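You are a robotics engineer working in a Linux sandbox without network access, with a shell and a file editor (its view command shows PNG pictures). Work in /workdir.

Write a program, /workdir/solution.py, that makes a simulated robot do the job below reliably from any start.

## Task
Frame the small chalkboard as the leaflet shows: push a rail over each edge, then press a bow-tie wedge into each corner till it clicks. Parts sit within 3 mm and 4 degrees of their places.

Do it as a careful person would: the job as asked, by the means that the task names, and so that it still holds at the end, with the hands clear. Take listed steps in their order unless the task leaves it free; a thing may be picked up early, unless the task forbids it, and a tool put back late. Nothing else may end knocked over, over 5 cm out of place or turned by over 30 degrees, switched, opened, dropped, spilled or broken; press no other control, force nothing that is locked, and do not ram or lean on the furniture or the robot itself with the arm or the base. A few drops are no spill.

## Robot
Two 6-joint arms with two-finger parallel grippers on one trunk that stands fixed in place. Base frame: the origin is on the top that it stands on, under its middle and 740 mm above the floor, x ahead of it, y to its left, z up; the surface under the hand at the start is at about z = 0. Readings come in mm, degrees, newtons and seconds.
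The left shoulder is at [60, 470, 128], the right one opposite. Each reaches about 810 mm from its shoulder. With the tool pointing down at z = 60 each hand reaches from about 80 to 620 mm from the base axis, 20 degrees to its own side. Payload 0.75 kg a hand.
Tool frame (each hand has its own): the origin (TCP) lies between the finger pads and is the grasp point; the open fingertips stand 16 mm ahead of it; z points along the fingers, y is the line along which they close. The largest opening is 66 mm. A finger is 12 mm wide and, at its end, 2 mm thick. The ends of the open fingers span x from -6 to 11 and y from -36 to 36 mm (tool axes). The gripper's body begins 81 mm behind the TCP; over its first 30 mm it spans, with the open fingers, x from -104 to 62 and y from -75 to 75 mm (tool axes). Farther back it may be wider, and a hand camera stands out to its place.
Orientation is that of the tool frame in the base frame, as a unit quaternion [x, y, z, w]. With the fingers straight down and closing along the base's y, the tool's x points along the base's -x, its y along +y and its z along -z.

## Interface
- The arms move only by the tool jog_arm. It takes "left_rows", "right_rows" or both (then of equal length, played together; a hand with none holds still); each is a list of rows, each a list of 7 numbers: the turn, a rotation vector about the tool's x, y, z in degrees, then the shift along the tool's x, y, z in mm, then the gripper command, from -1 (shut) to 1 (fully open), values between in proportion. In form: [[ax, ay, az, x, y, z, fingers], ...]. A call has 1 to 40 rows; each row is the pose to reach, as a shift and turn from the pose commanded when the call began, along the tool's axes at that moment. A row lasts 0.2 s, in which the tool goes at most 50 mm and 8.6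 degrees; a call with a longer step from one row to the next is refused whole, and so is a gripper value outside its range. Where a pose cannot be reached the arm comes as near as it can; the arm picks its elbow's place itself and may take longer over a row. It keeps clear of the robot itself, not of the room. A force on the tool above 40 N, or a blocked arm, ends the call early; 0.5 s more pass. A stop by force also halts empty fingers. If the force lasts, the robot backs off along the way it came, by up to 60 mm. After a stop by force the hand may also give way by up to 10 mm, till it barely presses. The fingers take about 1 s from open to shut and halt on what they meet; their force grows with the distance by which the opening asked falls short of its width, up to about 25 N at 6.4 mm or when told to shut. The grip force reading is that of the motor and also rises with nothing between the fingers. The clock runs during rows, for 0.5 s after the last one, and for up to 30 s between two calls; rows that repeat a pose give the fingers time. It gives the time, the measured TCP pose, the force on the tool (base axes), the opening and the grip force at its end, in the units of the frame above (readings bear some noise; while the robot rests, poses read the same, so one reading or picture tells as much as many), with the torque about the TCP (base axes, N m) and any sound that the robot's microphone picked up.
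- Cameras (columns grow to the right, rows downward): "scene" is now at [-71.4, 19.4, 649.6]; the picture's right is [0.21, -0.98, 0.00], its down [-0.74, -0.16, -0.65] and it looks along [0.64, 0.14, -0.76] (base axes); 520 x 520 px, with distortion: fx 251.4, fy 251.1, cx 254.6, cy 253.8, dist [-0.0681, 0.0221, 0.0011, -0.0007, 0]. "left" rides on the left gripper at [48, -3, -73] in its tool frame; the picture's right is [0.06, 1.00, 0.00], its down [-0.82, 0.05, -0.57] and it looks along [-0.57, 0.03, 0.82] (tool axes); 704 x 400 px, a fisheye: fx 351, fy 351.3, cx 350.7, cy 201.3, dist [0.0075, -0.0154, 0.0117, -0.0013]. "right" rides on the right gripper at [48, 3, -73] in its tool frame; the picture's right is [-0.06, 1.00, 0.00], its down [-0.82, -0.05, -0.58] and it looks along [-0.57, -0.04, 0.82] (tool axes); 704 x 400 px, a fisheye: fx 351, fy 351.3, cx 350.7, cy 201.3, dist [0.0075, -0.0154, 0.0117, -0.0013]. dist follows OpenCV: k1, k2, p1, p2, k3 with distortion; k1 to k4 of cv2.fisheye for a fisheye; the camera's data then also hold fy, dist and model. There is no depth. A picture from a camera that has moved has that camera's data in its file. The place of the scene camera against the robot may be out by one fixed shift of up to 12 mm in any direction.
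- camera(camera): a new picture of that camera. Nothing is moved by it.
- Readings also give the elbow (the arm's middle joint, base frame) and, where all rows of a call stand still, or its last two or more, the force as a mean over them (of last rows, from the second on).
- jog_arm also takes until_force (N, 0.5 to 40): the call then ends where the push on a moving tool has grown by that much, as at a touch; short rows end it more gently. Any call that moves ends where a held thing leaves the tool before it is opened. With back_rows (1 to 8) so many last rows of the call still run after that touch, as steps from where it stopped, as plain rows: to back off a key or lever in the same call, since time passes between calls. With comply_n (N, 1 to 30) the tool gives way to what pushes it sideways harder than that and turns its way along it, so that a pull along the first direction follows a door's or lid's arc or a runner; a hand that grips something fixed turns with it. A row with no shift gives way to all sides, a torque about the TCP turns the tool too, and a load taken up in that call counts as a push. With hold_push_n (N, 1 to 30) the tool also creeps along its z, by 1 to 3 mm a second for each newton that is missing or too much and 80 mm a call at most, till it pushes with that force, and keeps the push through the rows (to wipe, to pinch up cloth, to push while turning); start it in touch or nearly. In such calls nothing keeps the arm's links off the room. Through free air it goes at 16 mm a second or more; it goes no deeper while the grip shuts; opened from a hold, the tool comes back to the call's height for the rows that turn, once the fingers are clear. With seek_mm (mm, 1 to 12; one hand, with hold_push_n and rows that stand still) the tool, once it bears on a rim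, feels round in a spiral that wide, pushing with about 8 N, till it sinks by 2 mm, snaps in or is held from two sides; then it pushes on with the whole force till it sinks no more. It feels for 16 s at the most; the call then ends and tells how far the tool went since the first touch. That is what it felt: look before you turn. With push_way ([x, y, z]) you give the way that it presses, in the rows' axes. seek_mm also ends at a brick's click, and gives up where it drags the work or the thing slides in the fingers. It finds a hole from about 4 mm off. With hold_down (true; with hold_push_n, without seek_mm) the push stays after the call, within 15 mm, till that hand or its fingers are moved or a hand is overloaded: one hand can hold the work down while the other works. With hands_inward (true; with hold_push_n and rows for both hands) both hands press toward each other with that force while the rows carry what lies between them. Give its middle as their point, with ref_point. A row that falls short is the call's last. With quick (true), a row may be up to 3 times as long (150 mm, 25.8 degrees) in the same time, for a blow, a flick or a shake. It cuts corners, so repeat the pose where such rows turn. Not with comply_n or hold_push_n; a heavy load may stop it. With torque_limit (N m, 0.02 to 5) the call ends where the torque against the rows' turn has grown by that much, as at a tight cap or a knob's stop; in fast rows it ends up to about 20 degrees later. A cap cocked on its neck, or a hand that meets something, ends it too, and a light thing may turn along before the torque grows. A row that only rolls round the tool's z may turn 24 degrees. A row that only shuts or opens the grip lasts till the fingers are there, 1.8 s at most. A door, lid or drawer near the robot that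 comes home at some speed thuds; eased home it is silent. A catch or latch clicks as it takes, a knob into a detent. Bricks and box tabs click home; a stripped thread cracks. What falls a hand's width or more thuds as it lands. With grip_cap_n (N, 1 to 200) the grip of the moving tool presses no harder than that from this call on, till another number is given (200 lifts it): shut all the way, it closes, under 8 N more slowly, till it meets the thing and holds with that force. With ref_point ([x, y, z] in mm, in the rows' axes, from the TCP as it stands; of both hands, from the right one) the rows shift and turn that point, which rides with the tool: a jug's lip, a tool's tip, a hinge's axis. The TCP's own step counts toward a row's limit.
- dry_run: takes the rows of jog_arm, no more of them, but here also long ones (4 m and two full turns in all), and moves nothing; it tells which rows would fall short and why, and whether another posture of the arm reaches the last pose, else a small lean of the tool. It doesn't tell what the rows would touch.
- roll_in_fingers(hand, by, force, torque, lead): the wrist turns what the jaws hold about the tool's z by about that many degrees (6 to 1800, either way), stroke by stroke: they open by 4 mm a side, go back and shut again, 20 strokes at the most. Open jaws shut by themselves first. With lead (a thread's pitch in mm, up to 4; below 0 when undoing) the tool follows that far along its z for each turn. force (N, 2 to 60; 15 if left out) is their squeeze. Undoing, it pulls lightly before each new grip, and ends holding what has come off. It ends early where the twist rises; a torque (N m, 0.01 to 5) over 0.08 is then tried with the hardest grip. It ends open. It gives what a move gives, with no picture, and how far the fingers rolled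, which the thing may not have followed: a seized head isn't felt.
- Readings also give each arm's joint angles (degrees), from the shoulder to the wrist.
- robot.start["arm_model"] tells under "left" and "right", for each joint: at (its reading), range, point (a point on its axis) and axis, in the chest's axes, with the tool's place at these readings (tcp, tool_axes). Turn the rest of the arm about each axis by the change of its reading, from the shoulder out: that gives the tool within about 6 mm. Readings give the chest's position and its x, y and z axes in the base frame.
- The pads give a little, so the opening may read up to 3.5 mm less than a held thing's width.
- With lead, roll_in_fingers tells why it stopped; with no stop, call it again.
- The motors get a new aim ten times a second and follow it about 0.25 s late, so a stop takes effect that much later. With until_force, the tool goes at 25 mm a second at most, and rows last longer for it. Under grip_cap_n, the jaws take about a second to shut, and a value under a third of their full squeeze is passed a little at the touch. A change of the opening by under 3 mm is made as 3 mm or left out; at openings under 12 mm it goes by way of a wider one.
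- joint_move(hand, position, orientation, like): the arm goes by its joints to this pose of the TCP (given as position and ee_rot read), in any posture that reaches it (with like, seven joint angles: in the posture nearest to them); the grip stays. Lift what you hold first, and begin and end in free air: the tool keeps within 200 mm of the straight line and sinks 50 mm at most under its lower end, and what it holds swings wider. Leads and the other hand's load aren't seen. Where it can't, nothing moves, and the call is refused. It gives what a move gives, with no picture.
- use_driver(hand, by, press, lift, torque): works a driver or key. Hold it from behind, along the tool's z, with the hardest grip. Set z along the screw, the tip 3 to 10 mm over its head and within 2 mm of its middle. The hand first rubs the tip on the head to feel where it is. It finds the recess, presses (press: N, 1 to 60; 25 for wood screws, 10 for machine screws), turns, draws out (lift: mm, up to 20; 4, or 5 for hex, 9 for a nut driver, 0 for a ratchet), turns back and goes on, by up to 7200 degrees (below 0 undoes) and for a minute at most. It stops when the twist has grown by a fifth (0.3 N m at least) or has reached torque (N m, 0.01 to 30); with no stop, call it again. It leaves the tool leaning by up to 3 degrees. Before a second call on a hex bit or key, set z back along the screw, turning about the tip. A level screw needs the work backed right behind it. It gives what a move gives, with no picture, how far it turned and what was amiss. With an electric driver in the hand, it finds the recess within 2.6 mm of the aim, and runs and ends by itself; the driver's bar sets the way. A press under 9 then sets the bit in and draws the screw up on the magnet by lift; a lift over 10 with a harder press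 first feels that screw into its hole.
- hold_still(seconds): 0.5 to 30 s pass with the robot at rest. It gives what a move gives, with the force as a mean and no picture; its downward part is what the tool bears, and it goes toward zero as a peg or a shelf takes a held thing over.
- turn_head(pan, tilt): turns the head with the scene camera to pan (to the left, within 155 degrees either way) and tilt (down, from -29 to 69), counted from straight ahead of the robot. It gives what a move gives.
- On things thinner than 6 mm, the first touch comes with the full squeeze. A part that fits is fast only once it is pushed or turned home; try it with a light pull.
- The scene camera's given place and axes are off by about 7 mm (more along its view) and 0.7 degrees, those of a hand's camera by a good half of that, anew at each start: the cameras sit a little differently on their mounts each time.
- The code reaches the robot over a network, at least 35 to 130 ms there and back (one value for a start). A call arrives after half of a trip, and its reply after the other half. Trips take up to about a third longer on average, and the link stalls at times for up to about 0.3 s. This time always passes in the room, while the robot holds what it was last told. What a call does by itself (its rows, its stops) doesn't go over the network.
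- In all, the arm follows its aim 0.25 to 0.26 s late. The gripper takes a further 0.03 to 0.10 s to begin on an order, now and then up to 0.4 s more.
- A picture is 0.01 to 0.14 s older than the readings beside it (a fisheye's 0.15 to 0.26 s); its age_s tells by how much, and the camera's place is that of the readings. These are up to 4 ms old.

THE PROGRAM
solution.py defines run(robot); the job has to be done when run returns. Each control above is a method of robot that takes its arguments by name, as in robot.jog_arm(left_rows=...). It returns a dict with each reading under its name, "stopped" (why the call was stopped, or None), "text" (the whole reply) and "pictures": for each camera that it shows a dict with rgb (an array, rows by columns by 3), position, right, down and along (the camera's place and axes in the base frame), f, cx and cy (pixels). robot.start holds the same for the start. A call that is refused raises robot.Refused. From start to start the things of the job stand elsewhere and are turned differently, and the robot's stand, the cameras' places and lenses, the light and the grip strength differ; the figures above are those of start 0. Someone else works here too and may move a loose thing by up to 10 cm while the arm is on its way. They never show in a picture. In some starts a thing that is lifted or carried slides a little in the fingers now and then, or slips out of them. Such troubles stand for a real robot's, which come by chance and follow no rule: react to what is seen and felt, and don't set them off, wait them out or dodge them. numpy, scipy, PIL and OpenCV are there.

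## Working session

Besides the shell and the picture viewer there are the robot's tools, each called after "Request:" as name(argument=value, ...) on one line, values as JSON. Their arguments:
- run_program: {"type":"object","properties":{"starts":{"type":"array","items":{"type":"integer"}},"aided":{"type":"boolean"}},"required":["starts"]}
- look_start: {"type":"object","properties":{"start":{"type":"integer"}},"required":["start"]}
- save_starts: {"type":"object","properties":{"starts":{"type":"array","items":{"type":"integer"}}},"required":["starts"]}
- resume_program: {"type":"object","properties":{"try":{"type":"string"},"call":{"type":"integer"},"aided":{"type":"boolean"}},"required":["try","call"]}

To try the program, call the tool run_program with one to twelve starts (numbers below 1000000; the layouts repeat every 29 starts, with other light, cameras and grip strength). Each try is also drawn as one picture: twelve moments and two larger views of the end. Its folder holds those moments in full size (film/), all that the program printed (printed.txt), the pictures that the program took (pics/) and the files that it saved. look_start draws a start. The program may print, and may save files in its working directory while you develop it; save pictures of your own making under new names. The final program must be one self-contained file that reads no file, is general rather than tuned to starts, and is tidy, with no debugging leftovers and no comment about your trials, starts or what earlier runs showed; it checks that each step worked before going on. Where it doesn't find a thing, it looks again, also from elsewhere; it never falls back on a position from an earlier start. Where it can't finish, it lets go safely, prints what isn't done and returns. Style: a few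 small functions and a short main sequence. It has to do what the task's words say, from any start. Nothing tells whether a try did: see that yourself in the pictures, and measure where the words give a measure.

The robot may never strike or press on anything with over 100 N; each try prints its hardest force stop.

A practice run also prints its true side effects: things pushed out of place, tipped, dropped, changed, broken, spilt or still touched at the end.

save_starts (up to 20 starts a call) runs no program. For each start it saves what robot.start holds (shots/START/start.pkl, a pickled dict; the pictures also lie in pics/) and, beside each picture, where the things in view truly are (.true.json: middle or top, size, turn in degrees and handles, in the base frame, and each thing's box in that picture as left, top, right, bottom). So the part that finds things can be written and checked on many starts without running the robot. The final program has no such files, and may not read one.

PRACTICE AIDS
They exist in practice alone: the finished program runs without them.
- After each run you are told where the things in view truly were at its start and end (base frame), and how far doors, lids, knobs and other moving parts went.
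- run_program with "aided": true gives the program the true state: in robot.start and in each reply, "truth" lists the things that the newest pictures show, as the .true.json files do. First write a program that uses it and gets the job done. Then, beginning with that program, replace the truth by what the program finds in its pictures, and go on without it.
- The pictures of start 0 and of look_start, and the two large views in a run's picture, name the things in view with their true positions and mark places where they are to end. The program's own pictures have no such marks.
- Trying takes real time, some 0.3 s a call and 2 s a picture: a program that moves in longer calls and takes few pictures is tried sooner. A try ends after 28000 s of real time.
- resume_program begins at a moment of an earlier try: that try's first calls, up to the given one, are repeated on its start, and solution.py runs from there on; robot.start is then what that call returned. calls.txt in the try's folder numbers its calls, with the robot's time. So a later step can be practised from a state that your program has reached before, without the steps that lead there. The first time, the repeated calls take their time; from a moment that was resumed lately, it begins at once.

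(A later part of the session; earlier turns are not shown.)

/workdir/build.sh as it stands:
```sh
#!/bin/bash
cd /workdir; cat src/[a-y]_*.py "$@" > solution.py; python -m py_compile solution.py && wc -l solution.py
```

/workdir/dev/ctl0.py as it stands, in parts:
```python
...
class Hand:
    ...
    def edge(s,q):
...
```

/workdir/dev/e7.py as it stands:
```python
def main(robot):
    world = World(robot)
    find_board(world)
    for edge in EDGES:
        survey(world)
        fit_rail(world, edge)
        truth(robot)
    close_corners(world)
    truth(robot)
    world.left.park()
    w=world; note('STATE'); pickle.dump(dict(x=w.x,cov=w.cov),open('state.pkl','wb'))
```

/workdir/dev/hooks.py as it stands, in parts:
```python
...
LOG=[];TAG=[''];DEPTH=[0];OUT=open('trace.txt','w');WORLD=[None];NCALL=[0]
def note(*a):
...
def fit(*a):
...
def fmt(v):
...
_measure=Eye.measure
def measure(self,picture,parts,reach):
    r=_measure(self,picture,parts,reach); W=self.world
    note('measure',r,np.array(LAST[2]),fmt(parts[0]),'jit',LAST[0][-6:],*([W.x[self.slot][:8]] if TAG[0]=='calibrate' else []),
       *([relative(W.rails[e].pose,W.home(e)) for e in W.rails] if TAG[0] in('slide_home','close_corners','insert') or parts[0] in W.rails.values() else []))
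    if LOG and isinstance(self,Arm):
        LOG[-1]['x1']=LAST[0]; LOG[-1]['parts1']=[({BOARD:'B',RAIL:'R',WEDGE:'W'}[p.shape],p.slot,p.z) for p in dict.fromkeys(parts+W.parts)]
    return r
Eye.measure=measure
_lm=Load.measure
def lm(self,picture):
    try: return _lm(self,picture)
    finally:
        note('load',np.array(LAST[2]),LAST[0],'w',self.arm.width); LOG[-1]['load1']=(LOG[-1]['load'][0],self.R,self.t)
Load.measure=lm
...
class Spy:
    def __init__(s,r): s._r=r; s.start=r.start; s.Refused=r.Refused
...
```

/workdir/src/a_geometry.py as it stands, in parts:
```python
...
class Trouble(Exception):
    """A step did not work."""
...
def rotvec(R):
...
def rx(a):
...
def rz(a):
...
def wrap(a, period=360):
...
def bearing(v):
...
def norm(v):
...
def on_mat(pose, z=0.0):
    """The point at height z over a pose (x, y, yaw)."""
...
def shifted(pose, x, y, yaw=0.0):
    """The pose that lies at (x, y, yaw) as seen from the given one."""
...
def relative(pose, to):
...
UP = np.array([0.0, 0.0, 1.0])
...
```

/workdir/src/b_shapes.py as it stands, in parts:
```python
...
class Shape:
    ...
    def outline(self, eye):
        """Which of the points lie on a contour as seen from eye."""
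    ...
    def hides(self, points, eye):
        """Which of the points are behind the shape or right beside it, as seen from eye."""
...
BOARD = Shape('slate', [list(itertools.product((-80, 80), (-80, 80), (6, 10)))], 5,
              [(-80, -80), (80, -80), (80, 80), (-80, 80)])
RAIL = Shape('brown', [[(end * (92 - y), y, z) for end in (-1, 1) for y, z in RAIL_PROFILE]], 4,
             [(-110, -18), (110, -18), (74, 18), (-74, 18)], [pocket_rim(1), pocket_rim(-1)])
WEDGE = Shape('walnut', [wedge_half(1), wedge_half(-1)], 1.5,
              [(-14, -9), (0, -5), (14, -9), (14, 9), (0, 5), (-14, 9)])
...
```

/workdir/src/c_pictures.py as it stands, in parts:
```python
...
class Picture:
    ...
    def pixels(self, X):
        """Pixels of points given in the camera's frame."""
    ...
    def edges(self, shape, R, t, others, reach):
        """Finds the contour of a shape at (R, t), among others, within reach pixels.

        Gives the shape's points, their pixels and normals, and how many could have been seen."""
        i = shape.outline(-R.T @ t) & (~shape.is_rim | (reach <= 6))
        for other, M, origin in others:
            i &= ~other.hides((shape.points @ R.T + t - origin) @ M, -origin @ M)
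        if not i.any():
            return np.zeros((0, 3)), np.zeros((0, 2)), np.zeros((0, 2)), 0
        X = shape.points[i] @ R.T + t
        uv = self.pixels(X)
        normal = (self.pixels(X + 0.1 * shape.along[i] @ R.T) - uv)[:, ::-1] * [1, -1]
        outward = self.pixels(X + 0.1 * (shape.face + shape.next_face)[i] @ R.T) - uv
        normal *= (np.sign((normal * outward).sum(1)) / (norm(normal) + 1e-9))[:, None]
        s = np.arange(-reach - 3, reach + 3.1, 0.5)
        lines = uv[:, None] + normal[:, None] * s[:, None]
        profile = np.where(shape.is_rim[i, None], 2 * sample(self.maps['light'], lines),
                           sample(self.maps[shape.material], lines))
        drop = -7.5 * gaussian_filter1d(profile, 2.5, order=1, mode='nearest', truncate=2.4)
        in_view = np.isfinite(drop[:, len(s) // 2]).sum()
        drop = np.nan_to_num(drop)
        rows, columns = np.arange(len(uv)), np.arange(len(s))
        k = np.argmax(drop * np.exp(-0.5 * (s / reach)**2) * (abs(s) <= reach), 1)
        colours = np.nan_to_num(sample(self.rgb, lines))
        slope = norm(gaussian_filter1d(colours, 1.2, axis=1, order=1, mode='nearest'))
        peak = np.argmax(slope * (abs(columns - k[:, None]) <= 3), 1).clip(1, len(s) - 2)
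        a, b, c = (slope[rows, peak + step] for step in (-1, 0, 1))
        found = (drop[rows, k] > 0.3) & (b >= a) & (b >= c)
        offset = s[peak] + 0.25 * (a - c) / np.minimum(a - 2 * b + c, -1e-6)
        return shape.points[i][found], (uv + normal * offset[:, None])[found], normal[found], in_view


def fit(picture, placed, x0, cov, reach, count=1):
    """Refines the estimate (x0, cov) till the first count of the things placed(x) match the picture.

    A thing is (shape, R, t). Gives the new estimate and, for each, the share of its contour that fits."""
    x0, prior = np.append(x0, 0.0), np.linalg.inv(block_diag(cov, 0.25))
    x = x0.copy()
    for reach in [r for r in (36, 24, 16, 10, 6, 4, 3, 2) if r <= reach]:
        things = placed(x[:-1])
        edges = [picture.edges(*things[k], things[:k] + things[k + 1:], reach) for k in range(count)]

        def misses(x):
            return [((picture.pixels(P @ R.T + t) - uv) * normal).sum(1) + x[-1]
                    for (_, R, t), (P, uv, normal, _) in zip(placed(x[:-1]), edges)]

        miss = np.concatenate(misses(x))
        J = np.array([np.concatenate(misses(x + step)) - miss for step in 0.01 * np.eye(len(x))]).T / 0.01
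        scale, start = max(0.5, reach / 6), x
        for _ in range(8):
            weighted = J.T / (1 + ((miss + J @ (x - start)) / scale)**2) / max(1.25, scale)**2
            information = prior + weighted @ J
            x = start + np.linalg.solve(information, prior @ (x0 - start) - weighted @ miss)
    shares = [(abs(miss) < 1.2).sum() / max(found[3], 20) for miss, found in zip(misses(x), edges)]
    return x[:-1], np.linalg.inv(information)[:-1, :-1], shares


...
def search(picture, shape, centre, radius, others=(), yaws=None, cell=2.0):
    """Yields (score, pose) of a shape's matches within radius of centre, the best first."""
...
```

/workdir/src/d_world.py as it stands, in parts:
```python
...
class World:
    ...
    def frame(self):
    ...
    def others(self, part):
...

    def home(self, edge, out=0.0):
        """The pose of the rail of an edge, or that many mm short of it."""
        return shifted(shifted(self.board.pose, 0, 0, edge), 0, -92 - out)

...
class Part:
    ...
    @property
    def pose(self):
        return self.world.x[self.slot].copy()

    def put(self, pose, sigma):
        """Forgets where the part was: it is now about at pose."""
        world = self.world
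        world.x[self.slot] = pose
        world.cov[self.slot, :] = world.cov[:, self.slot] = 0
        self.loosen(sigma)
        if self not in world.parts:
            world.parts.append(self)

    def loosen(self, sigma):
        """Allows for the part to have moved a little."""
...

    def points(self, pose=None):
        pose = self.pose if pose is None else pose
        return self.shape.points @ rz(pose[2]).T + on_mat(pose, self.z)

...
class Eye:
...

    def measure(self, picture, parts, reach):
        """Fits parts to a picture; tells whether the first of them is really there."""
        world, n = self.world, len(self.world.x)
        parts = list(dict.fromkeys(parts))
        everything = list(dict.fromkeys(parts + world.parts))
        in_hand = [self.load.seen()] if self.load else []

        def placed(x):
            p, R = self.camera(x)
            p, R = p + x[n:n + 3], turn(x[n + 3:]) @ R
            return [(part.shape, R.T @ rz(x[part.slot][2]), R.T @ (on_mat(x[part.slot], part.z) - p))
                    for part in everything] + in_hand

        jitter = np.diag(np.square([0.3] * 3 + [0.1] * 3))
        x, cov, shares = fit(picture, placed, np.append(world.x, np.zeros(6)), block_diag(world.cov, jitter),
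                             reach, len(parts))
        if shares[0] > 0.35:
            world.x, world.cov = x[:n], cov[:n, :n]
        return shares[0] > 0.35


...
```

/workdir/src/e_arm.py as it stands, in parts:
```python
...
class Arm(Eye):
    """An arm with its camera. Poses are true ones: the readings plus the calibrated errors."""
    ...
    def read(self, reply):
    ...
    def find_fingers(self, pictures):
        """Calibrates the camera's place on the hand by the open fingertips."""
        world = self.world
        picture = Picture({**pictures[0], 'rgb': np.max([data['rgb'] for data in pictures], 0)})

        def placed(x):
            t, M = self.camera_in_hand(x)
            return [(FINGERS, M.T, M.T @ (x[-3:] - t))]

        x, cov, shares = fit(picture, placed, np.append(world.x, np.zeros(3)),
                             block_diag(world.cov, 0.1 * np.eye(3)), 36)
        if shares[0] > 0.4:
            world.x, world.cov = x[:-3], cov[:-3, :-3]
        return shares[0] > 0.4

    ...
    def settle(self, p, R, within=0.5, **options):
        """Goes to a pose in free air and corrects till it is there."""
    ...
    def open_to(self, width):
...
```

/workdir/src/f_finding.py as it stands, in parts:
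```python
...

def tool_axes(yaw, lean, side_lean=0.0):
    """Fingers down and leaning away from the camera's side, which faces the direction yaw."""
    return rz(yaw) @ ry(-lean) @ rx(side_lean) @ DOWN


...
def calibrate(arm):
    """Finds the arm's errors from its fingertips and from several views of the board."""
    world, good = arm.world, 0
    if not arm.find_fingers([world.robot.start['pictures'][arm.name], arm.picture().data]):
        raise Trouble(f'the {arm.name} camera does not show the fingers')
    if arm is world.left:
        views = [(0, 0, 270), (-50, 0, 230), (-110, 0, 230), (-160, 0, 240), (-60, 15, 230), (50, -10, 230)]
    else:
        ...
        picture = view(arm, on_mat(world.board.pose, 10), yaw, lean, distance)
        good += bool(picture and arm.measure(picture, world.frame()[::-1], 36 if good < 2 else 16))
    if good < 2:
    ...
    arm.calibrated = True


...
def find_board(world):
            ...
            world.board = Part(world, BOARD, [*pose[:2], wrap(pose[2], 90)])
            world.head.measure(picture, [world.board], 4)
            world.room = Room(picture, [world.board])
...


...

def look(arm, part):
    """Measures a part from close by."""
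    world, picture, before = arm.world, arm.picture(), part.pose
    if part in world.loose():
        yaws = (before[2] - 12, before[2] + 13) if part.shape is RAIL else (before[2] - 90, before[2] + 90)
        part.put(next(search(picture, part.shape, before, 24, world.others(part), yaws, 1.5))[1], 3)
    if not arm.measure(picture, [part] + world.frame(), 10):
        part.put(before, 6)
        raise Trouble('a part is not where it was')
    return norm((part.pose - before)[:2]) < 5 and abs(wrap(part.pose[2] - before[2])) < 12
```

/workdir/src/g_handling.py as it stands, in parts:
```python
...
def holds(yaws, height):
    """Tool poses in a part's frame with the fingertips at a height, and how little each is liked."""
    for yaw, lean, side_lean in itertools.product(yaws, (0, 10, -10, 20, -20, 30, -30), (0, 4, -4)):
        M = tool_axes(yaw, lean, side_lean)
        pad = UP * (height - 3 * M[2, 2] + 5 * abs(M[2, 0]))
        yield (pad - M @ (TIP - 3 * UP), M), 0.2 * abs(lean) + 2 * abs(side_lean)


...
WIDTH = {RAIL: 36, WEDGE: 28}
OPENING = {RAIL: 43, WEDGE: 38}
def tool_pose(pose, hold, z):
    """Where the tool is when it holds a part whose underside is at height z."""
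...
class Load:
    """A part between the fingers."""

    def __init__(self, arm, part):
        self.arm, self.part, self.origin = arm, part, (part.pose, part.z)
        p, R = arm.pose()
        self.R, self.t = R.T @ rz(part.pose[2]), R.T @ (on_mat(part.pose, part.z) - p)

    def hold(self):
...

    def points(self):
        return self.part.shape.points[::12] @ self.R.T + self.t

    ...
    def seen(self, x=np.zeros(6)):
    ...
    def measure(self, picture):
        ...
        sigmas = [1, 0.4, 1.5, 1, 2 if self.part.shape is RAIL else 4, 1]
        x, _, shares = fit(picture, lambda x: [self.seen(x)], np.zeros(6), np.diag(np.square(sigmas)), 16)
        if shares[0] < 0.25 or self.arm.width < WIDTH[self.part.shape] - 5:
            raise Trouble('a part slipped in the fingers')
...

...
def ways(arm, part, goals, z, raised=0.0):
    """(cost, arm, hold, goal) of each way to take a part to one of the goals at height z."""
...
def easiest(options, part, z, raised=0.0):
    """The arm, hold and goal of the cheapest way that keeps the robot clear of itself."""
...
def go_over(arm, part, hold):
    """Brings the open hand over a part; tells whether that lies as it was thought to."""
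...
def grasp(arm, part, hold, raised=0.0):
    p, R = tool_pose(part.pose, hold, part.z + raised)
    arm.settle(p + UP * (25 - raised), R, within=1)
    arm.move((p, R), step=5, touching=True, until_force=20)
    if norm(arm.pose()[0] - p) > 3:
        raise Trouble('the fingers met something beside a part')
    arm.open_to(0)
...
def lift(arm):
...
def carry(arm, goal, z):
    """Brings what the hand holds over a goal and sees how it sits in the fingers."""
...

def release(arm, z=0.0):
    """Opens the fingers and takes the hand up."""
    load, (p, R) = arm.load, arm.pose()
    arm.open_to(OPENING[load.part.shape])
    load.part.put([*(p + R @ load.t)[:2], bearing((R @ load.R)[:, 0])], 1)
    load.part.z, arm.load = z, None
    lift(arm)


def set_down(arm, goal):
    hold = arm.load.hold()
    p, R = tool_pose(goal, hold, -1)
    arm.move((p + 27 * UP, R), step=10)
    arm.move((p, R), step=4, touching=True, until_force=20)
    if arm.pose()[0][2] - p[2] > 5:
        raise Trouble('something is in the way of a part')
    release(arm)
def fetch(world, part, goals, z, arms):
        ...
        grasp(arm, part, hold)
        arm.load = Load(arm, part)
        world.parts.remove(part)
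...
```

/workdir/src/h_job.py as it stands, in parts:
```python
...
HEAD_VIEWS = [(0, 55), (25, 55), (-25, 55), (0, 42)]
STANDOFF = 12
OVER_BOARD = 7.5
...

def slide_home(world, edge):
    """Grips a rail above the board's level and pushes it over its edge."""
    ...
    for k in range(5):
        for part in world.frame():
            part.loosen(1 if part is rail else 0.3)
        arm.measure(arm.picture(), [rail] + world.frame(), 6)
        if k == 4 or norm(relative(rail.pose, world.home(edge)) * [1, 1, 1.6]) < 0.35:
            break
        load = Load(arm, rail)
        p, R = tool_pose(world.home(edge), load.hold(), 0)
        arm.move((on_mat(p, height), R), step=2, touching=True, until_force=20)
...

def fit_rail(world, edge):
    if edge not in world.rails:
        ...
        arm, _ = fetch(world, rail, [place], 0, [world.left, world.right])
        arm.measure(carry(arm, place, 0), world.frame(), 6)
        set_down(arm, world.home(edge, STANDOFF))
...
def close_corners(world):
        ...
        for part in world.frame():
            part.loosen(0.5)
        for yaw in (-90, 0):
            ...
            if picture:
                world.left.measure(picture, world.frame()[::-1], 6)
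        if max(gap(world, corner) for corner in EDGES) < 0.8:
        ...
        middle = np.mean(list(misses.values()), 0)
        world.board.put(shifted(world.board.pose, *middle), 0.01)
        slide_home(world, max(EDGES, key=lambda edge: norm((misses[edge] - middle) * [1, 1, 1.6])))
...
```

View /workdir/dev/m1.png

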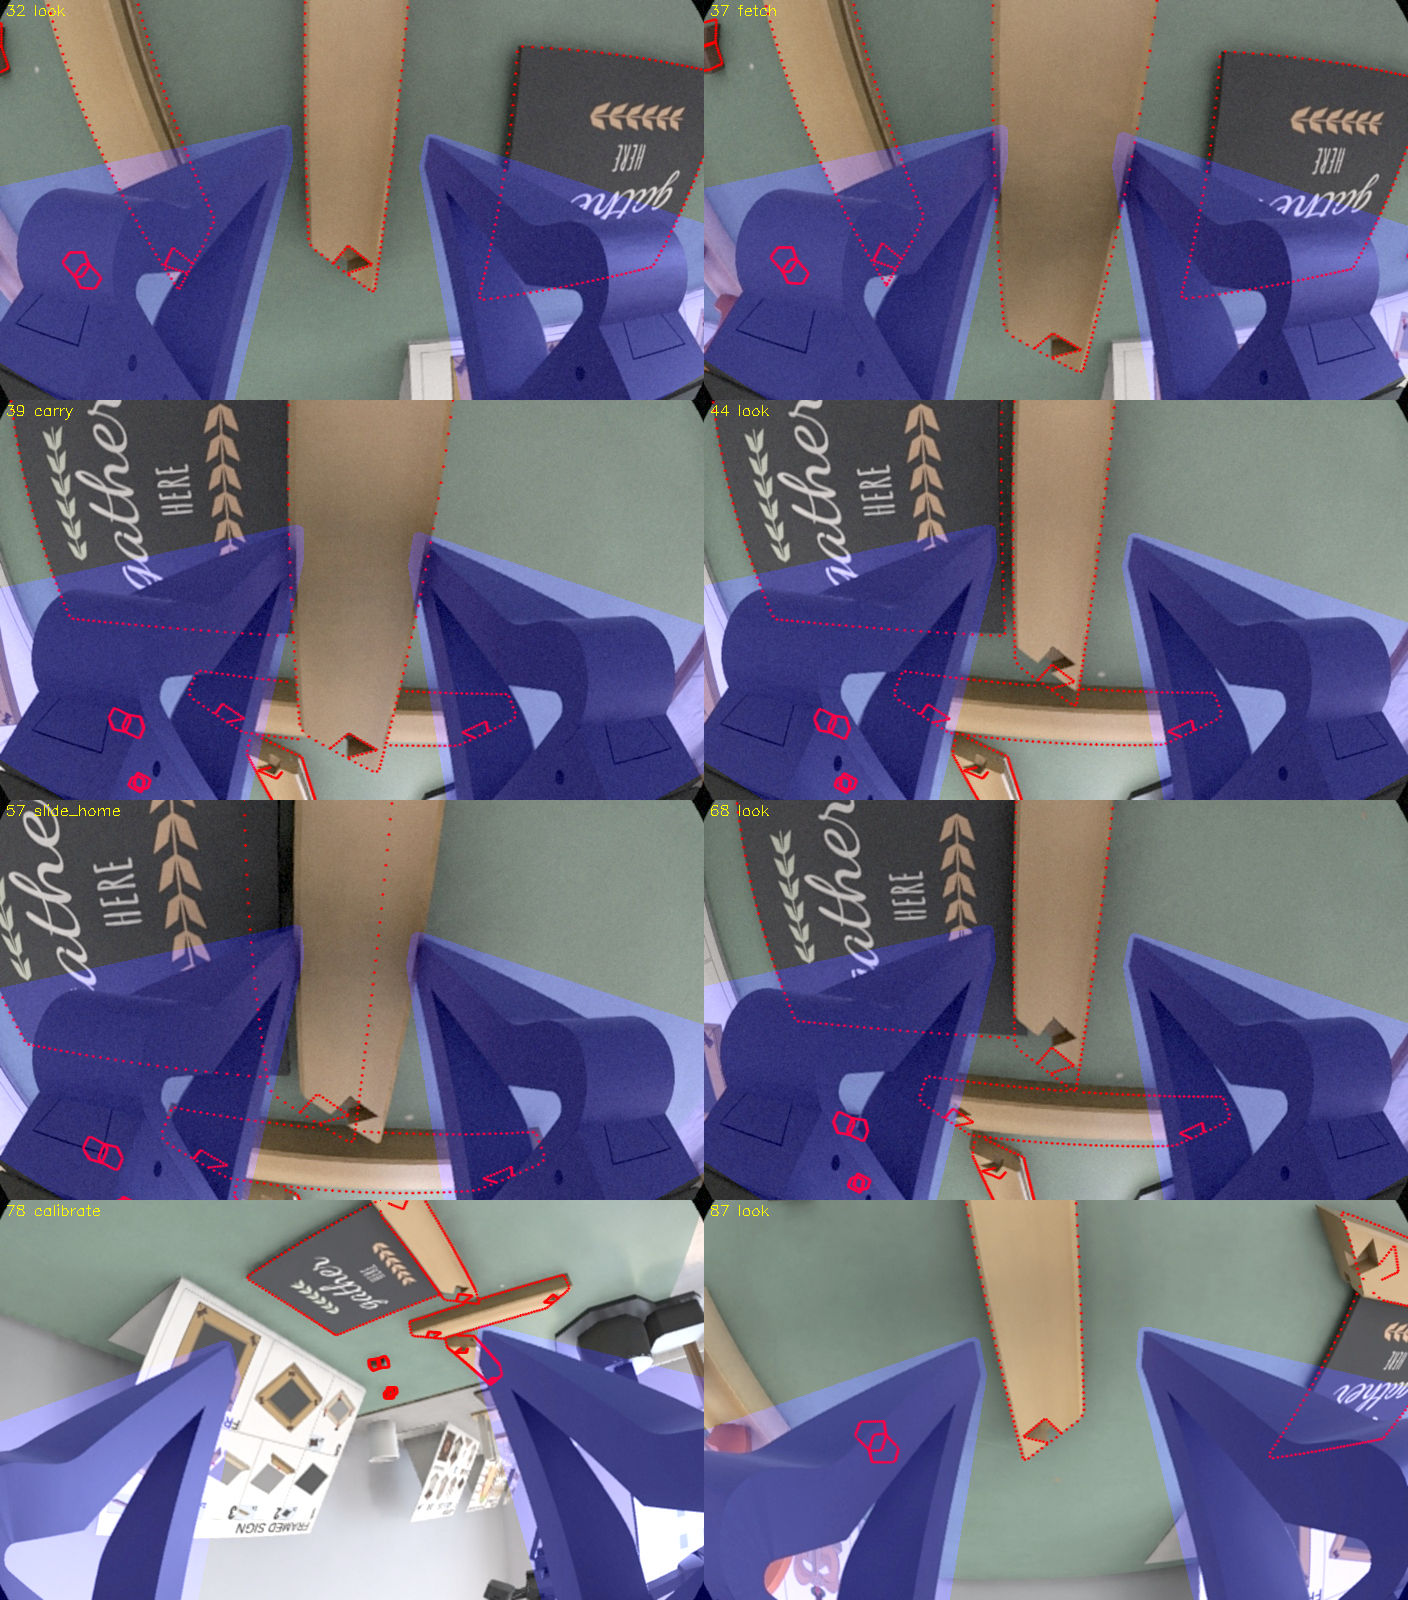

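```bash
cd /workdir && cat > dev/sub.py <<'EOF'
def sub(f,a,b,n=1):
    f='/workdir/'+f; s=open(f).read(); assert s.count(a)==n,(f,a,s.count(a)); open(f,'w').write(s.replace(a,b))
def block(f,first,last,new):
    """replace from 'first' up to (not including) 'last'"""
    f='/workdir/'+f; s=open(f).read(); assert s.count(first)==1,(f,first,s.count(first)); i=s.index(first); j=s.index(last,i+1) if last else len(s); open(f,'w').write(s[:i]+new+s[j:])
EOF
cd dev && python - <<'EOF'
from sub import *
f='src/c_pictures.py'
sub(f,'''        Gives the shape's points, their pixels and normals, and how many could have been seen."""
        i = shape.outline(-R.T @ t) & (~shape.is_rim | (reach <= 6))
        for other, M, origin in others:
            i &= ~other.hides((shape.points @ R.T + t - origin) @ M, -origin @ M)
        if not i.any():
            return np.zeros((0, 3)), np.zeros((0, 2)), np.zeros((0, 2)), 0
        X = shape.points[i] @ R.T + t
''','''        Gives the points found, their pixels and normals, and the points that could have been seen."""
        X = shape.points @ R.T + t
        i = shape.outline(-R.T @ t) & (~shape.is_rim | (reach <= 6))
        for other, M, origin in others:
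            # An edge does not show in front of a thing of its own colour either.
            depth = np.where(shape.is_rim | (other is not shape), 1, 3)[:, None]
            i &= ~other.hides((X * depth - origin) @ M, -origin @ M)
        i = np.flatnonzero(i)
        if not len(i):
            return i, np.zeros((0, 2)), np.zeros((0, 2)), i
        X = X[i]
''')
sub(f,"in_view = np.isfinite(drop[:, len(s) // 2]).sum()","in_view = i[np.isfinite(drop[:, len(s) // 2])]")
sub(f,"return shape.points[i][found], (uv","return i[found], (uv")
sub(f,'''    A thing is (shape, R, t). Gives the new estimate and, for each, the share of its contour that fits."""''','''    A thing is (shape, R, t). Gives the new estimate, the share of their contours that fits, and for
    the first thing that share among its lengthwise edges or among its other ones, whichever is less."""''')
sub(f,'''            return [((picture.pixels(P @ R.T + t) - uv) * normal).sum(1) + x[-1]
                    for (_, R, t), (P, uv, normal, _) in zip(placed(x[:-1]), edges)]
''','''            return [((picture.pixels(shape.points[i] @ R.T + t) - uv) * normal).sum(1) + x[-1]
                    for (shape, R, t), (i, uv, normal, _) in zip(placed(x[:-1]), edges)]
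''')
sub(f,'''    shares = [(abs(miss) < 1.2).sum() / max(found[3], 20) for miss, found in zip(misses(x), edges)]
    return x[:-1], np.linalg.inv(information)[:-1, :-1], shares
''','''    fitting, in_view = [e[0][abs(miss) < 1.2] for miss, e in zip(misses(x), edges)], [e[3] for e in edges]
    lengthwise = abs(things[0][0].along[:, 0]) > 0.9
    share = sum(map(len, fitting)) / max(sum(map(len, in_view)), 20)
    least = min(kind[fitting[0]].sum() / max(kind[in_view[0]].sum(), 8) for kind in (lengthwise, ~lengthwise))
    return x[:-1], np.linalg.inv(information)[:-1, :-1], share, least
''')
f='src/d_world.py'
block(f,'    def put(self, pose, sigma):','    def points(self, pose=None):','''    def put(self, pose, sigma):
        """The part may have moved: it is now about at pose."""
        world = self.world
        world.x[self.slot] = pose
        world.cov[self.slot, self.slot] += np.diag([1, 1, 9 if self.shape is WEDGE else 0.5]) * sigma**2
        if self not in world.parts:
            world.parts.append(self)

''')
block(f,'    def measure(self, picture, parts, reach):','        everything =','''    def measure(self, picture, reach, part=None):
        """Fits the frame, and a part if one is given, to a picture; tells whether they are really there."""
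        world, n = self.world, len(self.world.x)
        parts = list(dict.fromkeys([part or world.board] + world.frame()))
''')
sub(f,"x, cov, shares = fit(picture, placed, np.append(world.x, np.zeros(6)), block_diag(world.cov, jitter),\n                             reach, len(parts))","x, cov, share, least = fit(picture, placed, np.append(world.x, np.zeros(6)),\n                                   block_diag(world.cov, jitter), reach, len(parts))")
sub(f,'''        if shares[0] > 0.35:
            world.x, world.cov = x[:n], cov[:n, :n]
        return shares[0] > 0.35
''','''        good = least > 0.45 if part else share > 0.5
        if good:
            world.x, world.cov = x[:n].copy(), cov[:n, :n]
        return good
''')
f='src/e_arm.py'
sub(f,'''        x, cov, shares = fit(picture, placed, np.append(world.x, np.zeros(3)),
                             block_diag(world.cov, 0.1 * np.eye(3)), 36)
        if shares[0] > 0.4:''','''        x, cov, share, _ = fit(picture, placed, np.append(world.x, np.zeros(3)),
                               block_diag(world.cov, 0.1 * np.eye(3)), 36)
        if share > 0.4:''')
sub(f,"return shares[0] > 0.4","return share > 0.4")
f='src/f_finding.py'
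sub(f,"def tool_axes(yaw, lean, side_lean=0.0):","def tool_axes(yaw, lean):")
sub(f,"@ rx(side_lean) ","")
sub(f,"arm.measure(picture, world.frame()[::-1], 36 if good < 2 else 16)","arm.measure(picture, 36 if good < 2 else 16)")
sub(f,"world.head.measure(picture, [world.board], 4)","world.head.measure(picture, 4)")
block(f,'def look(arm, part):',None,'''def look(arm, part):
    """Measures a part from close by; tells whether it lies as it was thought to."""
    world, picture, before = arm.world, arm.picture(), part.pose
    if not arm.measure(picture, 10, part):
        spin = 12 if part.shape is RAIL else 90
        _, pose = next(search(picture, part.shape, before, 24, world.others(part),
                              (before[2] - spin, before[2] + spin + 1), 1.5))
        for along in (0, -10, 10):
            part.put(shifted(pose, along, 0), 3)
            if arm.measure(picture, 10, part):
                break
        else:
            part.put(before, 3)
            raise Trouble('a part is not where it was')
    return norm((part.pose - before)[:2]) < 8 and abs(wrap(part.pose[2] - before[2])) < 12


''')
f='src/g_handling.py'
sub(f,'''    for yaw, lean, side_lean in itertools.product(yaws, (0, 10, -10, 20, -20, 30, -30), (0, 4, -4)):
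        M = tool_axes(yaw, lean, side_lean)''','''    for yaw, lean in itertools.product(yaws, (0, 10, -10, 20, -20, 30, -30)):
        M = tool_axes(yaw, lean)''')
sub(f," + 2 * abs(side_lean)","")
sub(f,"x, _, shares = fit(","x, _, share, _ = fit(")
sub(f,"shares[0] < 0.25","share < 0.25")
sub(f,'''    def points(self):
        return self.part''','''    def pose(self):
        p, R = self.arm.pose()
        return np.append((p + R @ self.t)[:2], bearing((R @ self.R)[:, 0]))

    def points(self):
        return self.part''')
block(f,'def release(arm, z=0.0):','def set_down','''def release(arm, z=0.0):
    """Opens the fingers and takes the hand up."""
    part = arm.load.part
    part.put(arm.load.pose(), 1.5)
    arm.open_to(OPENING[part.shape])
    part.z, arm.load = z, None
    lift(arm)


''')
f='src/h_job.py'
sub(f,"STANDOFF = 12","STANDOFF = 10")
block(f,'def slide_home(world, edge):','def fit_rail','''def off_home(world, edge):
    return norm(relative(world.rails[edge].pose, world.home(edge)) * [1, 1, 1.6])


def slide_home(world, edge):
    """Grips a rail above the board's level and pushes it over its edge."""
    rail = world.rails[edge]
    arm, hold, _ = easiest(ways(world.left, rail, [world.home(edge)], 0, OVER_BOARD), rail, 0, OVER_BOARD)
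    go_over(arm, rail, hold)
    grasp(arm, rail, hold, OVER_BOARD)
    load = Load(arm, rail)
    for _ in range(5):
        rail.put(load.pose(), 0.7)
        arm.measure(arm.picture(), 6, rail)
        load = Load(arm, rail, load.height())
        if off_home(world, edge) < 0.35:
            break
        if relative(rail.pose, world.home(edge))[1] < -4:
            arm.move(tool_pose(world.home(edge, 2), load.hold(), -0.5), step=2, touching=True, until_force=20)
        else:
            arm.move(tool_pose(world.home(edge), load.hold(), 0.3), step=1, touching=True)
    rail.put(load.pose(), 0.7)
    world.board.put(world.board.pose, 0.5)
    arm.open_to(OPENING[RAIL])
    lift(arm)
    look(arm, rail)
    if off_home(world, edge) > 2:
        raise Trouble('a rail did not go over its edge')


''')
sub(f,"arm.measure(carry(arm, place, 0), world.frame(), 6)","arm.measure(carry(arm, place, 0), 6)")
sub(f,"part.loosen(0.5)","part.put(part.pose, 0.5)")
sub(f,"world.left.measure(picture, world.frame()[::-1], 6)","world.left.measure(picture, 6)")
sub(f,"world.board.put(shifted(world.board.pose, *middle), 0.01)","world.board.put(shifted(world.board.pose, *middle), 0)")
f='src/g_handling.py'
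sub(f,'''    def __init__(self, arm, part):
        self.arm, self.part, self.origin = arm, part, (part.pose, part.z)
        p, R = arm.pose()
        self.R, self.t = R.T @ rz(part.pose[2]), R.T @ (on_mat(part.pose, part.z) - p)
''','''    def __init__(self, arm, part, z):
        self.arm, self.part, self.origin = arm, part, (part.pose, z)
        p, R = arm.pose()
        self.R, self.t = R.T @ rz(part.pose[2]), R.T @ (on_mat(part.pose, z) - p)

    def height(self):
        p, R = self.arm.pose()
        return (p + R @ self.t)[2]
''')
sub(f,"Load(arm, part)","Load(arm, part, part.z)")
sub('src/h_job.py',"load = Load(arm, rail)\n","load = Load(arm, rail, 0)\n")
f='dev/hooks.py'
block(f,'def measure(self,picture,parts,reach):','Eye.measure=measure','''def measure(self,picture,reach,part=None):
    r=_measure(self,picture,reach,part); W=self.world; parts=[part or W.board]+W.frame()
    note('measure',r,np.array(LAST[2:]),fmt(parts[0]),'jit %.2f %.2f'%(norm(LAST[0][-6:-3]),norm(LAST[0][-3:])),*([W.x[self.slot][:8]] if TAG[0]=='calibrate' else []),
       *([relative(W.rails[e].pose,W.home(e)) for e in W.rails] if TAG[0] in('slide_home','close_corners','insert') or part in W.rails.values() else []))
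    if LOG and isinstance(self,Arm):
        LOG[-1]['x1']=LAST[0].copy(); LOG[-1]['parts1']=[({BOARD:'B',RAIL:'R',WEDGE:'W'}[p.shape],p.slot,p.z) for p in dict.fromkeys(parts+W.parts)]
    return r
_move=Arm.move
def move(self,*goals,**k):
    r=_move(self,*goals,**k); p,R=self.pose()
    if TAG[0] in('grasp','slide_home','set_down','insert','press','fit_wedge') or not r: note('. move',r,'z %.1f'%goals[-1][0][2],'miss',p-goals[-1][0],rotvec(R@goals[-1][1].T),'F',self.force)
    return r
Arm.move=move
''')
sub(f,"np.array(LAST[2]),LAST[0],'w'","np.array(LAST[2:]),LAST[0],'w'")
EOF
cd .. && ./build.sh dev/hooks.py dev/e7.py
```

```text
1143 solution.py
```

Request:
run_program(starts=[0], aided=true)

```text
start 0: the program crashed; ended at 137 s after 91 calls; force stops 0; side effects: none; picture: runs/012_start0/film.png
truly, at the start (base frame, mm): grooved frame rail middle [298.0, 423.0, 11.0], turned 96.0 degrees; grooved frame rail middle [296.0, -28.0, 11.0], turned 172.0 degrees; grooved frame rail middle [292.0, -134.0, 11.0], turned 3.0 degrees; grooved frame rail middle [245.0, 272.0, 11.0], turned -3.0 degrees; bow-tie wedge middle [491.0, 461.0, 7.0], turned 8.0 degrees; bow-tie wedge middle [444.0, 324.0, 7.0], turned 124.0 degrees; bow-tie wedge middle [229.0, -227.0, 7.0], turned -60.0 degrees; bow-tie wedge middle [399.0, -242.0, 7.0], turned -50.0 degrees; small lettered chalkboard middle [360.0, 125.0, 8.0], turned -90.0 degrees; frame leaflet middle [605.0, 202.0, 133.0], turned -93.0 degrees; pumpkin rib middle [300.0, -349.0, 67.0], turned 90.0 degrees; pumpkin rib middle [365.0, -349.0, 67.0], turned 90.0 degrees; pumpkin rib middle [430.0, -349.0, 67.0], turned 90.0 degrees; lantern roof middle [285.0, 672.0, 34.0], turned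 -88.0 degrees
truly, at the end (base frame, mm): grooved frame rail middle [298.0, 423.0, 11.0], turned 96.0 degrees; grooved frame rail middle [269.0, 127.0, 11.0], turned -90.0 degrees; grooved frame rail middle [292.0, -134.0, 11.0], turned 3.0 degrees; grooved frame rail middle [245.0, 272.0, 11.0], turned -3.0 degrees; bow-tie wedge middle [491.0, 461.0, 7.0], turned 8.0 degrees; bow-tie wedge middle [444.0, 324.0, 7.0], turned 124.0 degrees; bow-tie wedge middle [229.0, -227.0, 7.0], turned -60.0 degrees; bow-tie wedge middle [399.0, -242.0, 7.0], turned -50.0 degrees; pumpkin rib middle [300.0, -349.0, 67.0], turned 90.0 degrees; pumpkin rib middle [365.0, -349.0, 67.0], turned 90.0 degrees; pumpkin rib middle [430.0, -349.0, 67.0], turned 90.0 degrees; small lettered chalkboard middle [363.0, 125.0, 8.0], turned -90.0 degrees; lantern roof middle [285.0, 672.0, 34.0], turned -88.0 degrees; carrying ring middle [150.0, 730.0, 24.0], turned -60.0 degrees; grooved corner post middle [310.0, 800.0, 70.0], turned 0.0 degrees; grooved corner post middle [380.0, 800.0, 70.0], turned 90.0 degrees
cpu 9.263888277 calls 91 pics 23
Traceback (most recent call last):
  File "solution.py", line 1131, in run
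    try: (globals().get('main') or _run)(Spy(robot))
         ~~~~~~~~~~~~~~~~~~~~~~~~~~~~~~~^^^^^^^^^^^^
  File "solution.py", line 1138, in main
    fit_rail(world, edge)
    ~~~~~~~~^^^^^^^^^^^^^
  File "solution.py", line 1085, in g
    try: r=f(*a,**k)
           ~^^^^^^^^
  File "solution.py", line 1024, in fit_rail
    arm, _ = fetch(world, rail, [place], 0, [world.left, world.right])
             ~~~~~^^^^^^^^^^^^^^^^^^^^^^^^^^^^^^^^^^^^^^^^^^^^^^^^^^^^
  File "solution.py", line 1085, in g
    try: r=f(*a,**k)
           ~^^^^^^^^
  File "solution.py", line 962, in fetch
    grasp(arm, part, hold)
    ~~~~~^^^^^^^^^^^^^^^^^
  File "solution.py", line 1085, in g
    try: r=f(*a,**k)
           ~^^^^^^^^
  File "solution.py", line 913, in grasp
    raise Trouble('the fingers met something beside a part')
<run_path>.Trouble: the fingers met something beside a part
```

```bash
cd /workdir; cut -c1-220 runs/012_start0/trace.txt
```

```text
  4  measure True [1. 1.] B[365.89 122.74   0.01] jit 0.00 0.00
  4  calibrate left
  8    measure True [1.01 0.98] B[363.47 122.01   0.32] jit 0.01 0.01 [-1.19  0.08 -0.45  3.77  0.04 -2.58  0.71  0.29]
 11    measure True [1.01 1.  ] B[363.72 122.49   0.19] jit 0.03 0.02 [-1.51 -0.06 -0.23  4.04  0.05 -3.    0.64  0.11]
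 14    measure True [0.95 0.88] B[363.68 122.55   0.18] jit 0.02 0.01 [-1.64 -0.14 -0.11  4.21 -0.04 -3.2   0.65  0.09]
 17    measure True [0.95 0.9 ] B[363.51 122.72   0.17] jit 0.05 0.02 [-1.7  -0.01 -0.29  4.27  0.17 -3.25  0.71  0.04]
 20    measure True [0.91 0.77] B[363.54 123.24   0.11] jit 0.06 0.03 [-1.73 -0.14 -0.1   4.22  0.09 -3.34  0.7  -0.14]
 23    measure True [1.01 1.  ] B[363.52 123.19   0.11] jit 0.06 0.04 [-1.71 -0.18 -0.04  4.2   0.03 -3.29  0.71 -0.12]
 23  survey 
 26   -> B[363.52 123.19   0.11] R[249. 272. 357.] R[ 297. -136.    3.] R[300. -31. 171.] R[300. 425.  96.] W[ 234. -232.  168.] W[ 405. -247.    0.] W[447. 323. 168.] W[498. 464.  48.] 2.9s
 26  fit_rail  270
 26    fetch  R[300. -31. 171.] ([261.52 123.   270.11]) 0 (left right)
 26      easiest <28> R[300. -31. 171.] 0
 29       -> (left [-4.   0.  22.9]y180l0s0 [261.52 123.   270.11]) 0.0s
 31      look left R[300. -31. 171.]
 32        measure True [0.89 0.92] R[299.91 -30.38 171.98] jit 0.07 0.02
 32       -> True 0.1s
 32      grasp left R[299.91 -30.38 171.98] [-4.   0.  22.9]y180l0s0
 33        . move True z 47.9 miss [ 0.63 -0.23  1.2 ] [ 0.14 -0.41  0.09] F [ 1.3 -1.8  2.3]
 34        . move True z 47.9 miss [-0.27  0.19 -0.58] [ 0.13  0.15 -0.36] F [-1.6  1.   1. ]
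 35        . move True z 22.9 miss [ 0.99  0.76 -0.86] [ 0.26 -0.12 -0.2 ] F [-0.3 -0.2  1.8]
 38      load [0.92 0.78] [ 0.21  0.91 -0.47  0.52  0.08  0.06] w 35.7
 38    carry left [261.52 123.   270.11] 0
 40      load [0.72 0.72] [ 0.11  0.05 -0.04 -0.23  0.01  0.03] w 35.7
 40    measure True [1. 0.] B[363.55 122.53   0.12] jit 0.11 0.05
 40    set_down left [261.55 122.31 270.12]
 41      . move True z 47.3 miss [-1.08 -0.15  0.51] [-0.06  0.08  0.42] F [ 1.2 -0.6  1.9]
 42      . move True z 20.3 miss [1.51 1.04 2.41] [ 0.18 -0.22  0.18] F [-1.3  1.   6.8]
 42      release left
 44    look left R[263.16 123.41 -89.69]
 45      measure True [0.76 0.88] R[262.48 123.23 -89.73] jit 0.28 0.12
 45     -> True 0.1s
 45    slide_home  270
 45      easiest <14> R[262.48 123.23 -89.73] 0 7.50
 48       -> (left [-4.   0.  22.9]y180l0s0 [271.76 122.21 269.96]) 0.0s
 49      . move True z 72.9 miss [0.55 0.74 1.81] [-0.03 -0.1  -0.09] F [ 2.6 -6.  -0.5]
 50      look left R[262.48 123.23 -89.73]
 51        measure True [0.8  0.91] R[262.49 123.13 -89.8 ] jit 0.20 0.10 [-0.84 -9.47  0.3 ]
 51       -> True 0.1s
 51      grasp left R[262.49 123.13 -89.8 ] [-4.   0.  22.9]y180l0s0 7.50
 52        . move True z 47.9 miss [ 0.45 -0.07  0.46] [-0.42 -0.27  0.15] F [ 0.4 -1.3  2.1]
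 53        . move True z 30.4 miss [-0.18 -0.84  0.22] [ 0.11 -0.    0.14] F [ 0.2 -0.1  2.2]
 55      measure True [0.87 0.93] R[262.11 122.92 -89.7 ] jit 0.07 0.02 [-0.61 -9.79  0.39]
 56      . move True z 29.6 miss [-1.23 -0.08  0.31] [-0.06  0.14  0.37] F [-3.6  6.   2.9]
 57      measure True [0.89 0.9 ] R[268.59 121.98 -89.71] jit 0.04 0.02 [ 0.36 -3.31  0.38]
 58      . move True z 30.4 miss [-0.51  0.36 -0.4 ] [-0.02 -0.01  0.29] F [-3.2  4.5 -0.6]
 59      measure True [0.9  0.92] R[271.4  122.57 -89.79] jit 0.03 0.01 [-0.19 -0.52  0.3 ]
 60      . move True z 30.4 miss [-0.34  0.09 -0.42] [-0.  -0.   0.3] F [-2.8  2.5  2.4]
 61      measure True [0.91 0.93] R[271.61 122.46 -89.79] jit 0.02 0.01 [-0.05 -0.33  0.3 ]
 62      . move True z 30.4 miss [-0.25 -0.05 -0.44] [-0.   0.   0.3] F [-1.9  3.3  3.3]
 63      measure True [0.91 0.93] R[271.71 122.34 -89.79] jit 0.01 0.01 [ 0.09 -0.24  0.3 ]
 64      . move True z 30.4 miss [-0.16 -0.19 -0.45] [-0.   0.   0.3] F [-2.4  3.4  0.9]
 66      . move True z 80.1 miss [0.16 0.29 0.46] [ 0.17  0.11 -0.06] F [-0.2  0.1 -3.3]
 66      look left R[271.81 122.24 -89.79]
 67        measure True [0.92 0.91] R[272.19 122.77 -89.71] jit 0.21 0.07 [-0.53 -0.03  0.24]
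 67       -> True 0.1s
 68  truth [('rail', 298, 423, 11, 96, 0), ('rail', 269, 127, 11, -90, 0), ('rail', 292, -134, 11, 3, 0), ('rail', 245, 272, 11, -3, 0), ('edge', 444, 324, 7, 124, 0), ('edge', 229, -227, 7, -60, 0), ('edge', 399, -242, 
 68  survey 
 71   -> B[364.22 122.32   0.05] R[272.19 122.77 -89.71] R[249. 272. 357.] R[ 297. -136.    3.] R[300. 425.  96.] W[ 234. -232.  168.] W[ 405. -247.    0.] W[447. 323. 168.] W[498. 464.  48.] 2.9s
 71  fit_rail  0
 71    fetch  R[ 297. -136.    3.] ([364.3   20.32   0.05]) 0 (left right)
 71      easiest <14> R[ 297. -136.    3.] 0
 74       -> (right [ 1.35  0.   24.19]y0l10s0 [364.3   20.32   0.05]) 0.0s
 74      calibrate right
 78        measure True [0.62 0.95] B[365.44 123.45   0.28] jit 0.02 0.01 [ 0.16 -2.14  2.37  1.88 -4.89  2.24 -1.09 -1.02]
 81        measure True [0.95 1.  ] B[366.15 124.07   0.6 ] jit 0.13 0.02 [-0.   -1.46  2.03  1.77 -5.25  2.21 -1.87 -1.28]
 84        measure True [0.82 0.51] B[367.46 125.52   0.69] jit 0.14 0.06 [ 0.15 -0.77  1.37  1.38 -5.31  2.44 -2.59 -3.13]
 86      look right R[ 297. -136.    3.]
 87        measure True [0.9  0.94] R[ 297.72 -135.93    3.66] jit 0.17 0.03
 87       -> True 0.1s
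 87      grasp right R[ 297.72 -135.93    3.66] [ 1.35  0.   24.19]y0l10s0
 88        . move True z 49.2 miss [0.78 2.38 1.61] [ 0.62 -0.43  0.05] F [-0.8 -0.6  0.9]
 89        . move True z 49.2 miss [0.8  1.38 0.84] [ 0.39 -0.33  0.03] F [0.1 0.  1.3]
 90        . move True z 49.2 miss [-0.26  0.06  0.06] [ 0.13 -0.02  0.12] F [-0.5  0.6  0.7]
 91        . move True z 24.2 miss [1.23 0.93 4.29] [ 0.29 -0.09 -0.28] F [1.  0.3 2. ]
 91        !! grasp Trouble('the fingers met something beside a part')
 91      !! fetch Trouble('the fingers met something beside a part')
 91    !! fit_rail Trouble('the fingers met something beside a part')
```

```bash
cd /workdir/dev && python - <<'EOF'
from sub import *
f='src/g_handling.py'
sub(f,'''    arm.settle(p + UP * (25 - raised), R, within=1)
    arm.move((p, R), step=5, touching=True, until_force=20)
    if norm(arm.pose()[0] - p) > 3:
''','''    arm.settle(p + UP * (22 - raised), R, within=1.5)
    if not arm.settle(p, R, within=1, step=5, until_force=18):
''')
sub(f,'''    arm.open_to(OPENING[part.shape])
    part.z, arm.load = z, None
''','''    arm.open_to(WIDTH[part.shape] + 4)
    part.z, arm.load = z, None
    arm.world.allow_shift(0.7)
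''')
sub(f,'''    arm.move((p + 27 * UP, R), step=10)
    arm.move((p, R), step=4, touching=True, until_force=20)
    if arm.pose()[0][2] - p[2] > 5:
''','''    arm.move((p + 27 * UP, R), step=10)
    if not (arm.settle(p + 8 * UP, R, within=0.8, step=5, until_force=18)
            and arm.move((p, R), step=3, touching=True, until_force=18)):
''')
f='src/d_world.py'
sub(f,'''    def home(self, edge, out=0.0):''','''    def allow_shift(self, sigma):
        for part in self.frame():
            part.put(part.pose, sigma)

    def home(self, edge, out=0.0):''')
f='src/h_job.py'
sub(f,"STANDOFF = 10","STANDOFF = 14")
sub(f,"load.hold(), 0.3), step=1, touching=True)","load.hold(), 0.3), step=1)")
sub(f,"    world.board.put(world.board.pose, 0.5)\n","    world.allow_shift(0.5)\n")
sub(f,'''        for part in world.frame():
            part.put(part.pose, 0.5)
''','''        world.allow_shift(0.5)
''')
EOF
cd .. && ./build.sh dev/hooks.py dev/e7.py
```

```text
1146 solution.py
```

Request:
run_program(starts=[0], aided=true)

```text
start 0: the program crashed; ended at 56 s after 32 calls; force stops 0; side effects: none; picture: runs/013_start0/film.png
truly, at the start (base frame, mm): grooved frame rail middle [298.0, 423.0, 11.0], turned 96.0 degrees; grooved frame rail middle [296.0, -28.0, 11.0], turned 172.0 degrees; grooved frame rail middle [292.0, -134.0, 11.0], turned 3.0 degrees; grooved frame rail middle [245.0, 272.0, 11.0], turned -3.0 degrees; bow-tie wedge middle [491.0, 461.0, 7.0], turned 8.0 degrees; bow-tie wedge middle [444.0, 324.0, 7.0], turned 124.0 degrees; bow-tie wedge middle [229.0, -227.0, 7.0], turned -60.0 degrees; bow-tie wedge middle [399.0, -242.0, 7.0], turned -50.0 degrees; small lettered chalkboard middle [360.0, 125.0, 8.0],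 turned -90.0 degrees; frame leaflet middle [605.0, 202.0, 133.0], turned -93.0 degrees; pumpkin rib middle [300.0, -349.0, 67.0], turned 90.0 degrees; pumpkin rib middle [365.0, -349.0, 67.0], turned 90.0 degrees; pumpkin rib middle [430.0, -349.0, 67.0], turned 90.0 degrees; lantern roof middle [285.0, 672.0, 34.0], turned -88.0 degrees
truly, at the end (base frame, mm): grooved frame rail middle [298.0, 423.0, 11.0], turned 96.0 degrees; grooved frame rail middle [212.0, -52.0, 11.0], turned 171.0 degrees; grooved frame rail middle [292.0, -134.0, 11.0], turned 3.0 degrees; grooved frame rail middle [245.0, 272.0, 11.0], turned -3.0 degrees; bow-tie wedge middle [491.0, 461.0, 7.0], turned 8.0 degrees; bow-tie wedge middle [444.0, 324.0, 7.0], turned 124.0 degrees; bow-tie wedge middle [229.0, -227.0, 7.0], turned -60.0 degrees; bow-tie wedge middle [399.0, -242.0, 7.0], turned -50.0 degrees; small lettered chalkboard middle [360.0, 125.0, 8.0], turned -90.0 degrees; pumpkin rib middle [300.0, -349.0, 67.0], turned 90.0 degrees; pumpkin rib middle [365.0, -349.0, 67.0], turned 90.0 degrees; pumpkin rib middle [430.0, -349.0, 67.0], turned 90.0 degrees; slotted oak stand middle [365.0, -535.0, 64.0], turned -90.0 degrees; frame leaflet middle [605.0, 202.0, 133.0], turned -93.0 degrees; pumpkin leaflet middle [619.0, -535.0, 133.0], turned -90.0 degrees
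cpu 5.109387818 calls 32 pics 8
Traceback (most recent call last):
  File "solution.py", line 1134, in run
    try: (globals().get('main') or _run)(Spy(robot))
         ~~~~~~~~~~~~~~~~~~~~~~~~~~~~~~~^^^^^^^^^^^^
  File "solution.py", line 1141, in main
    fit_rail(world, edge)
    ~~~~~~~~^^^^^^^^^^^^^
  File "solution.py", line 1088, in g
    try: r=f(*a,**k)
           ~^^^^^^^^
  File "solution.py", line 1028, in fit_rail
    arm, _ = fetch(world, rail, [place], 0, [world.left, world.right])
             ~~~~~^^^^^^^^^^^^^^^^^^^^^^^^^^^^^^^^^^^^^^^^^^^^^^^^^^^^
  File "solution.py", line 1088, in g
    try: r=f(*a,**k)
           ~^^^^^^^^
  File "solution.py", line 964, in fetch
    if not go_over(arm, part, hold):
           ~~~~~~~^^^^^^^^^^^^^^^^^
  File "solution.py", line 909, in go_over
    return look(arm, part)
  File "solution.py", line 1088, in g
    try: r=f(*a,**k)
           ~^^^^^^^^
  File "solution.py", line 780, in look
    raise Trouble('a part is not where it was')
<run_path>.Trouble: a part is not where it was
```

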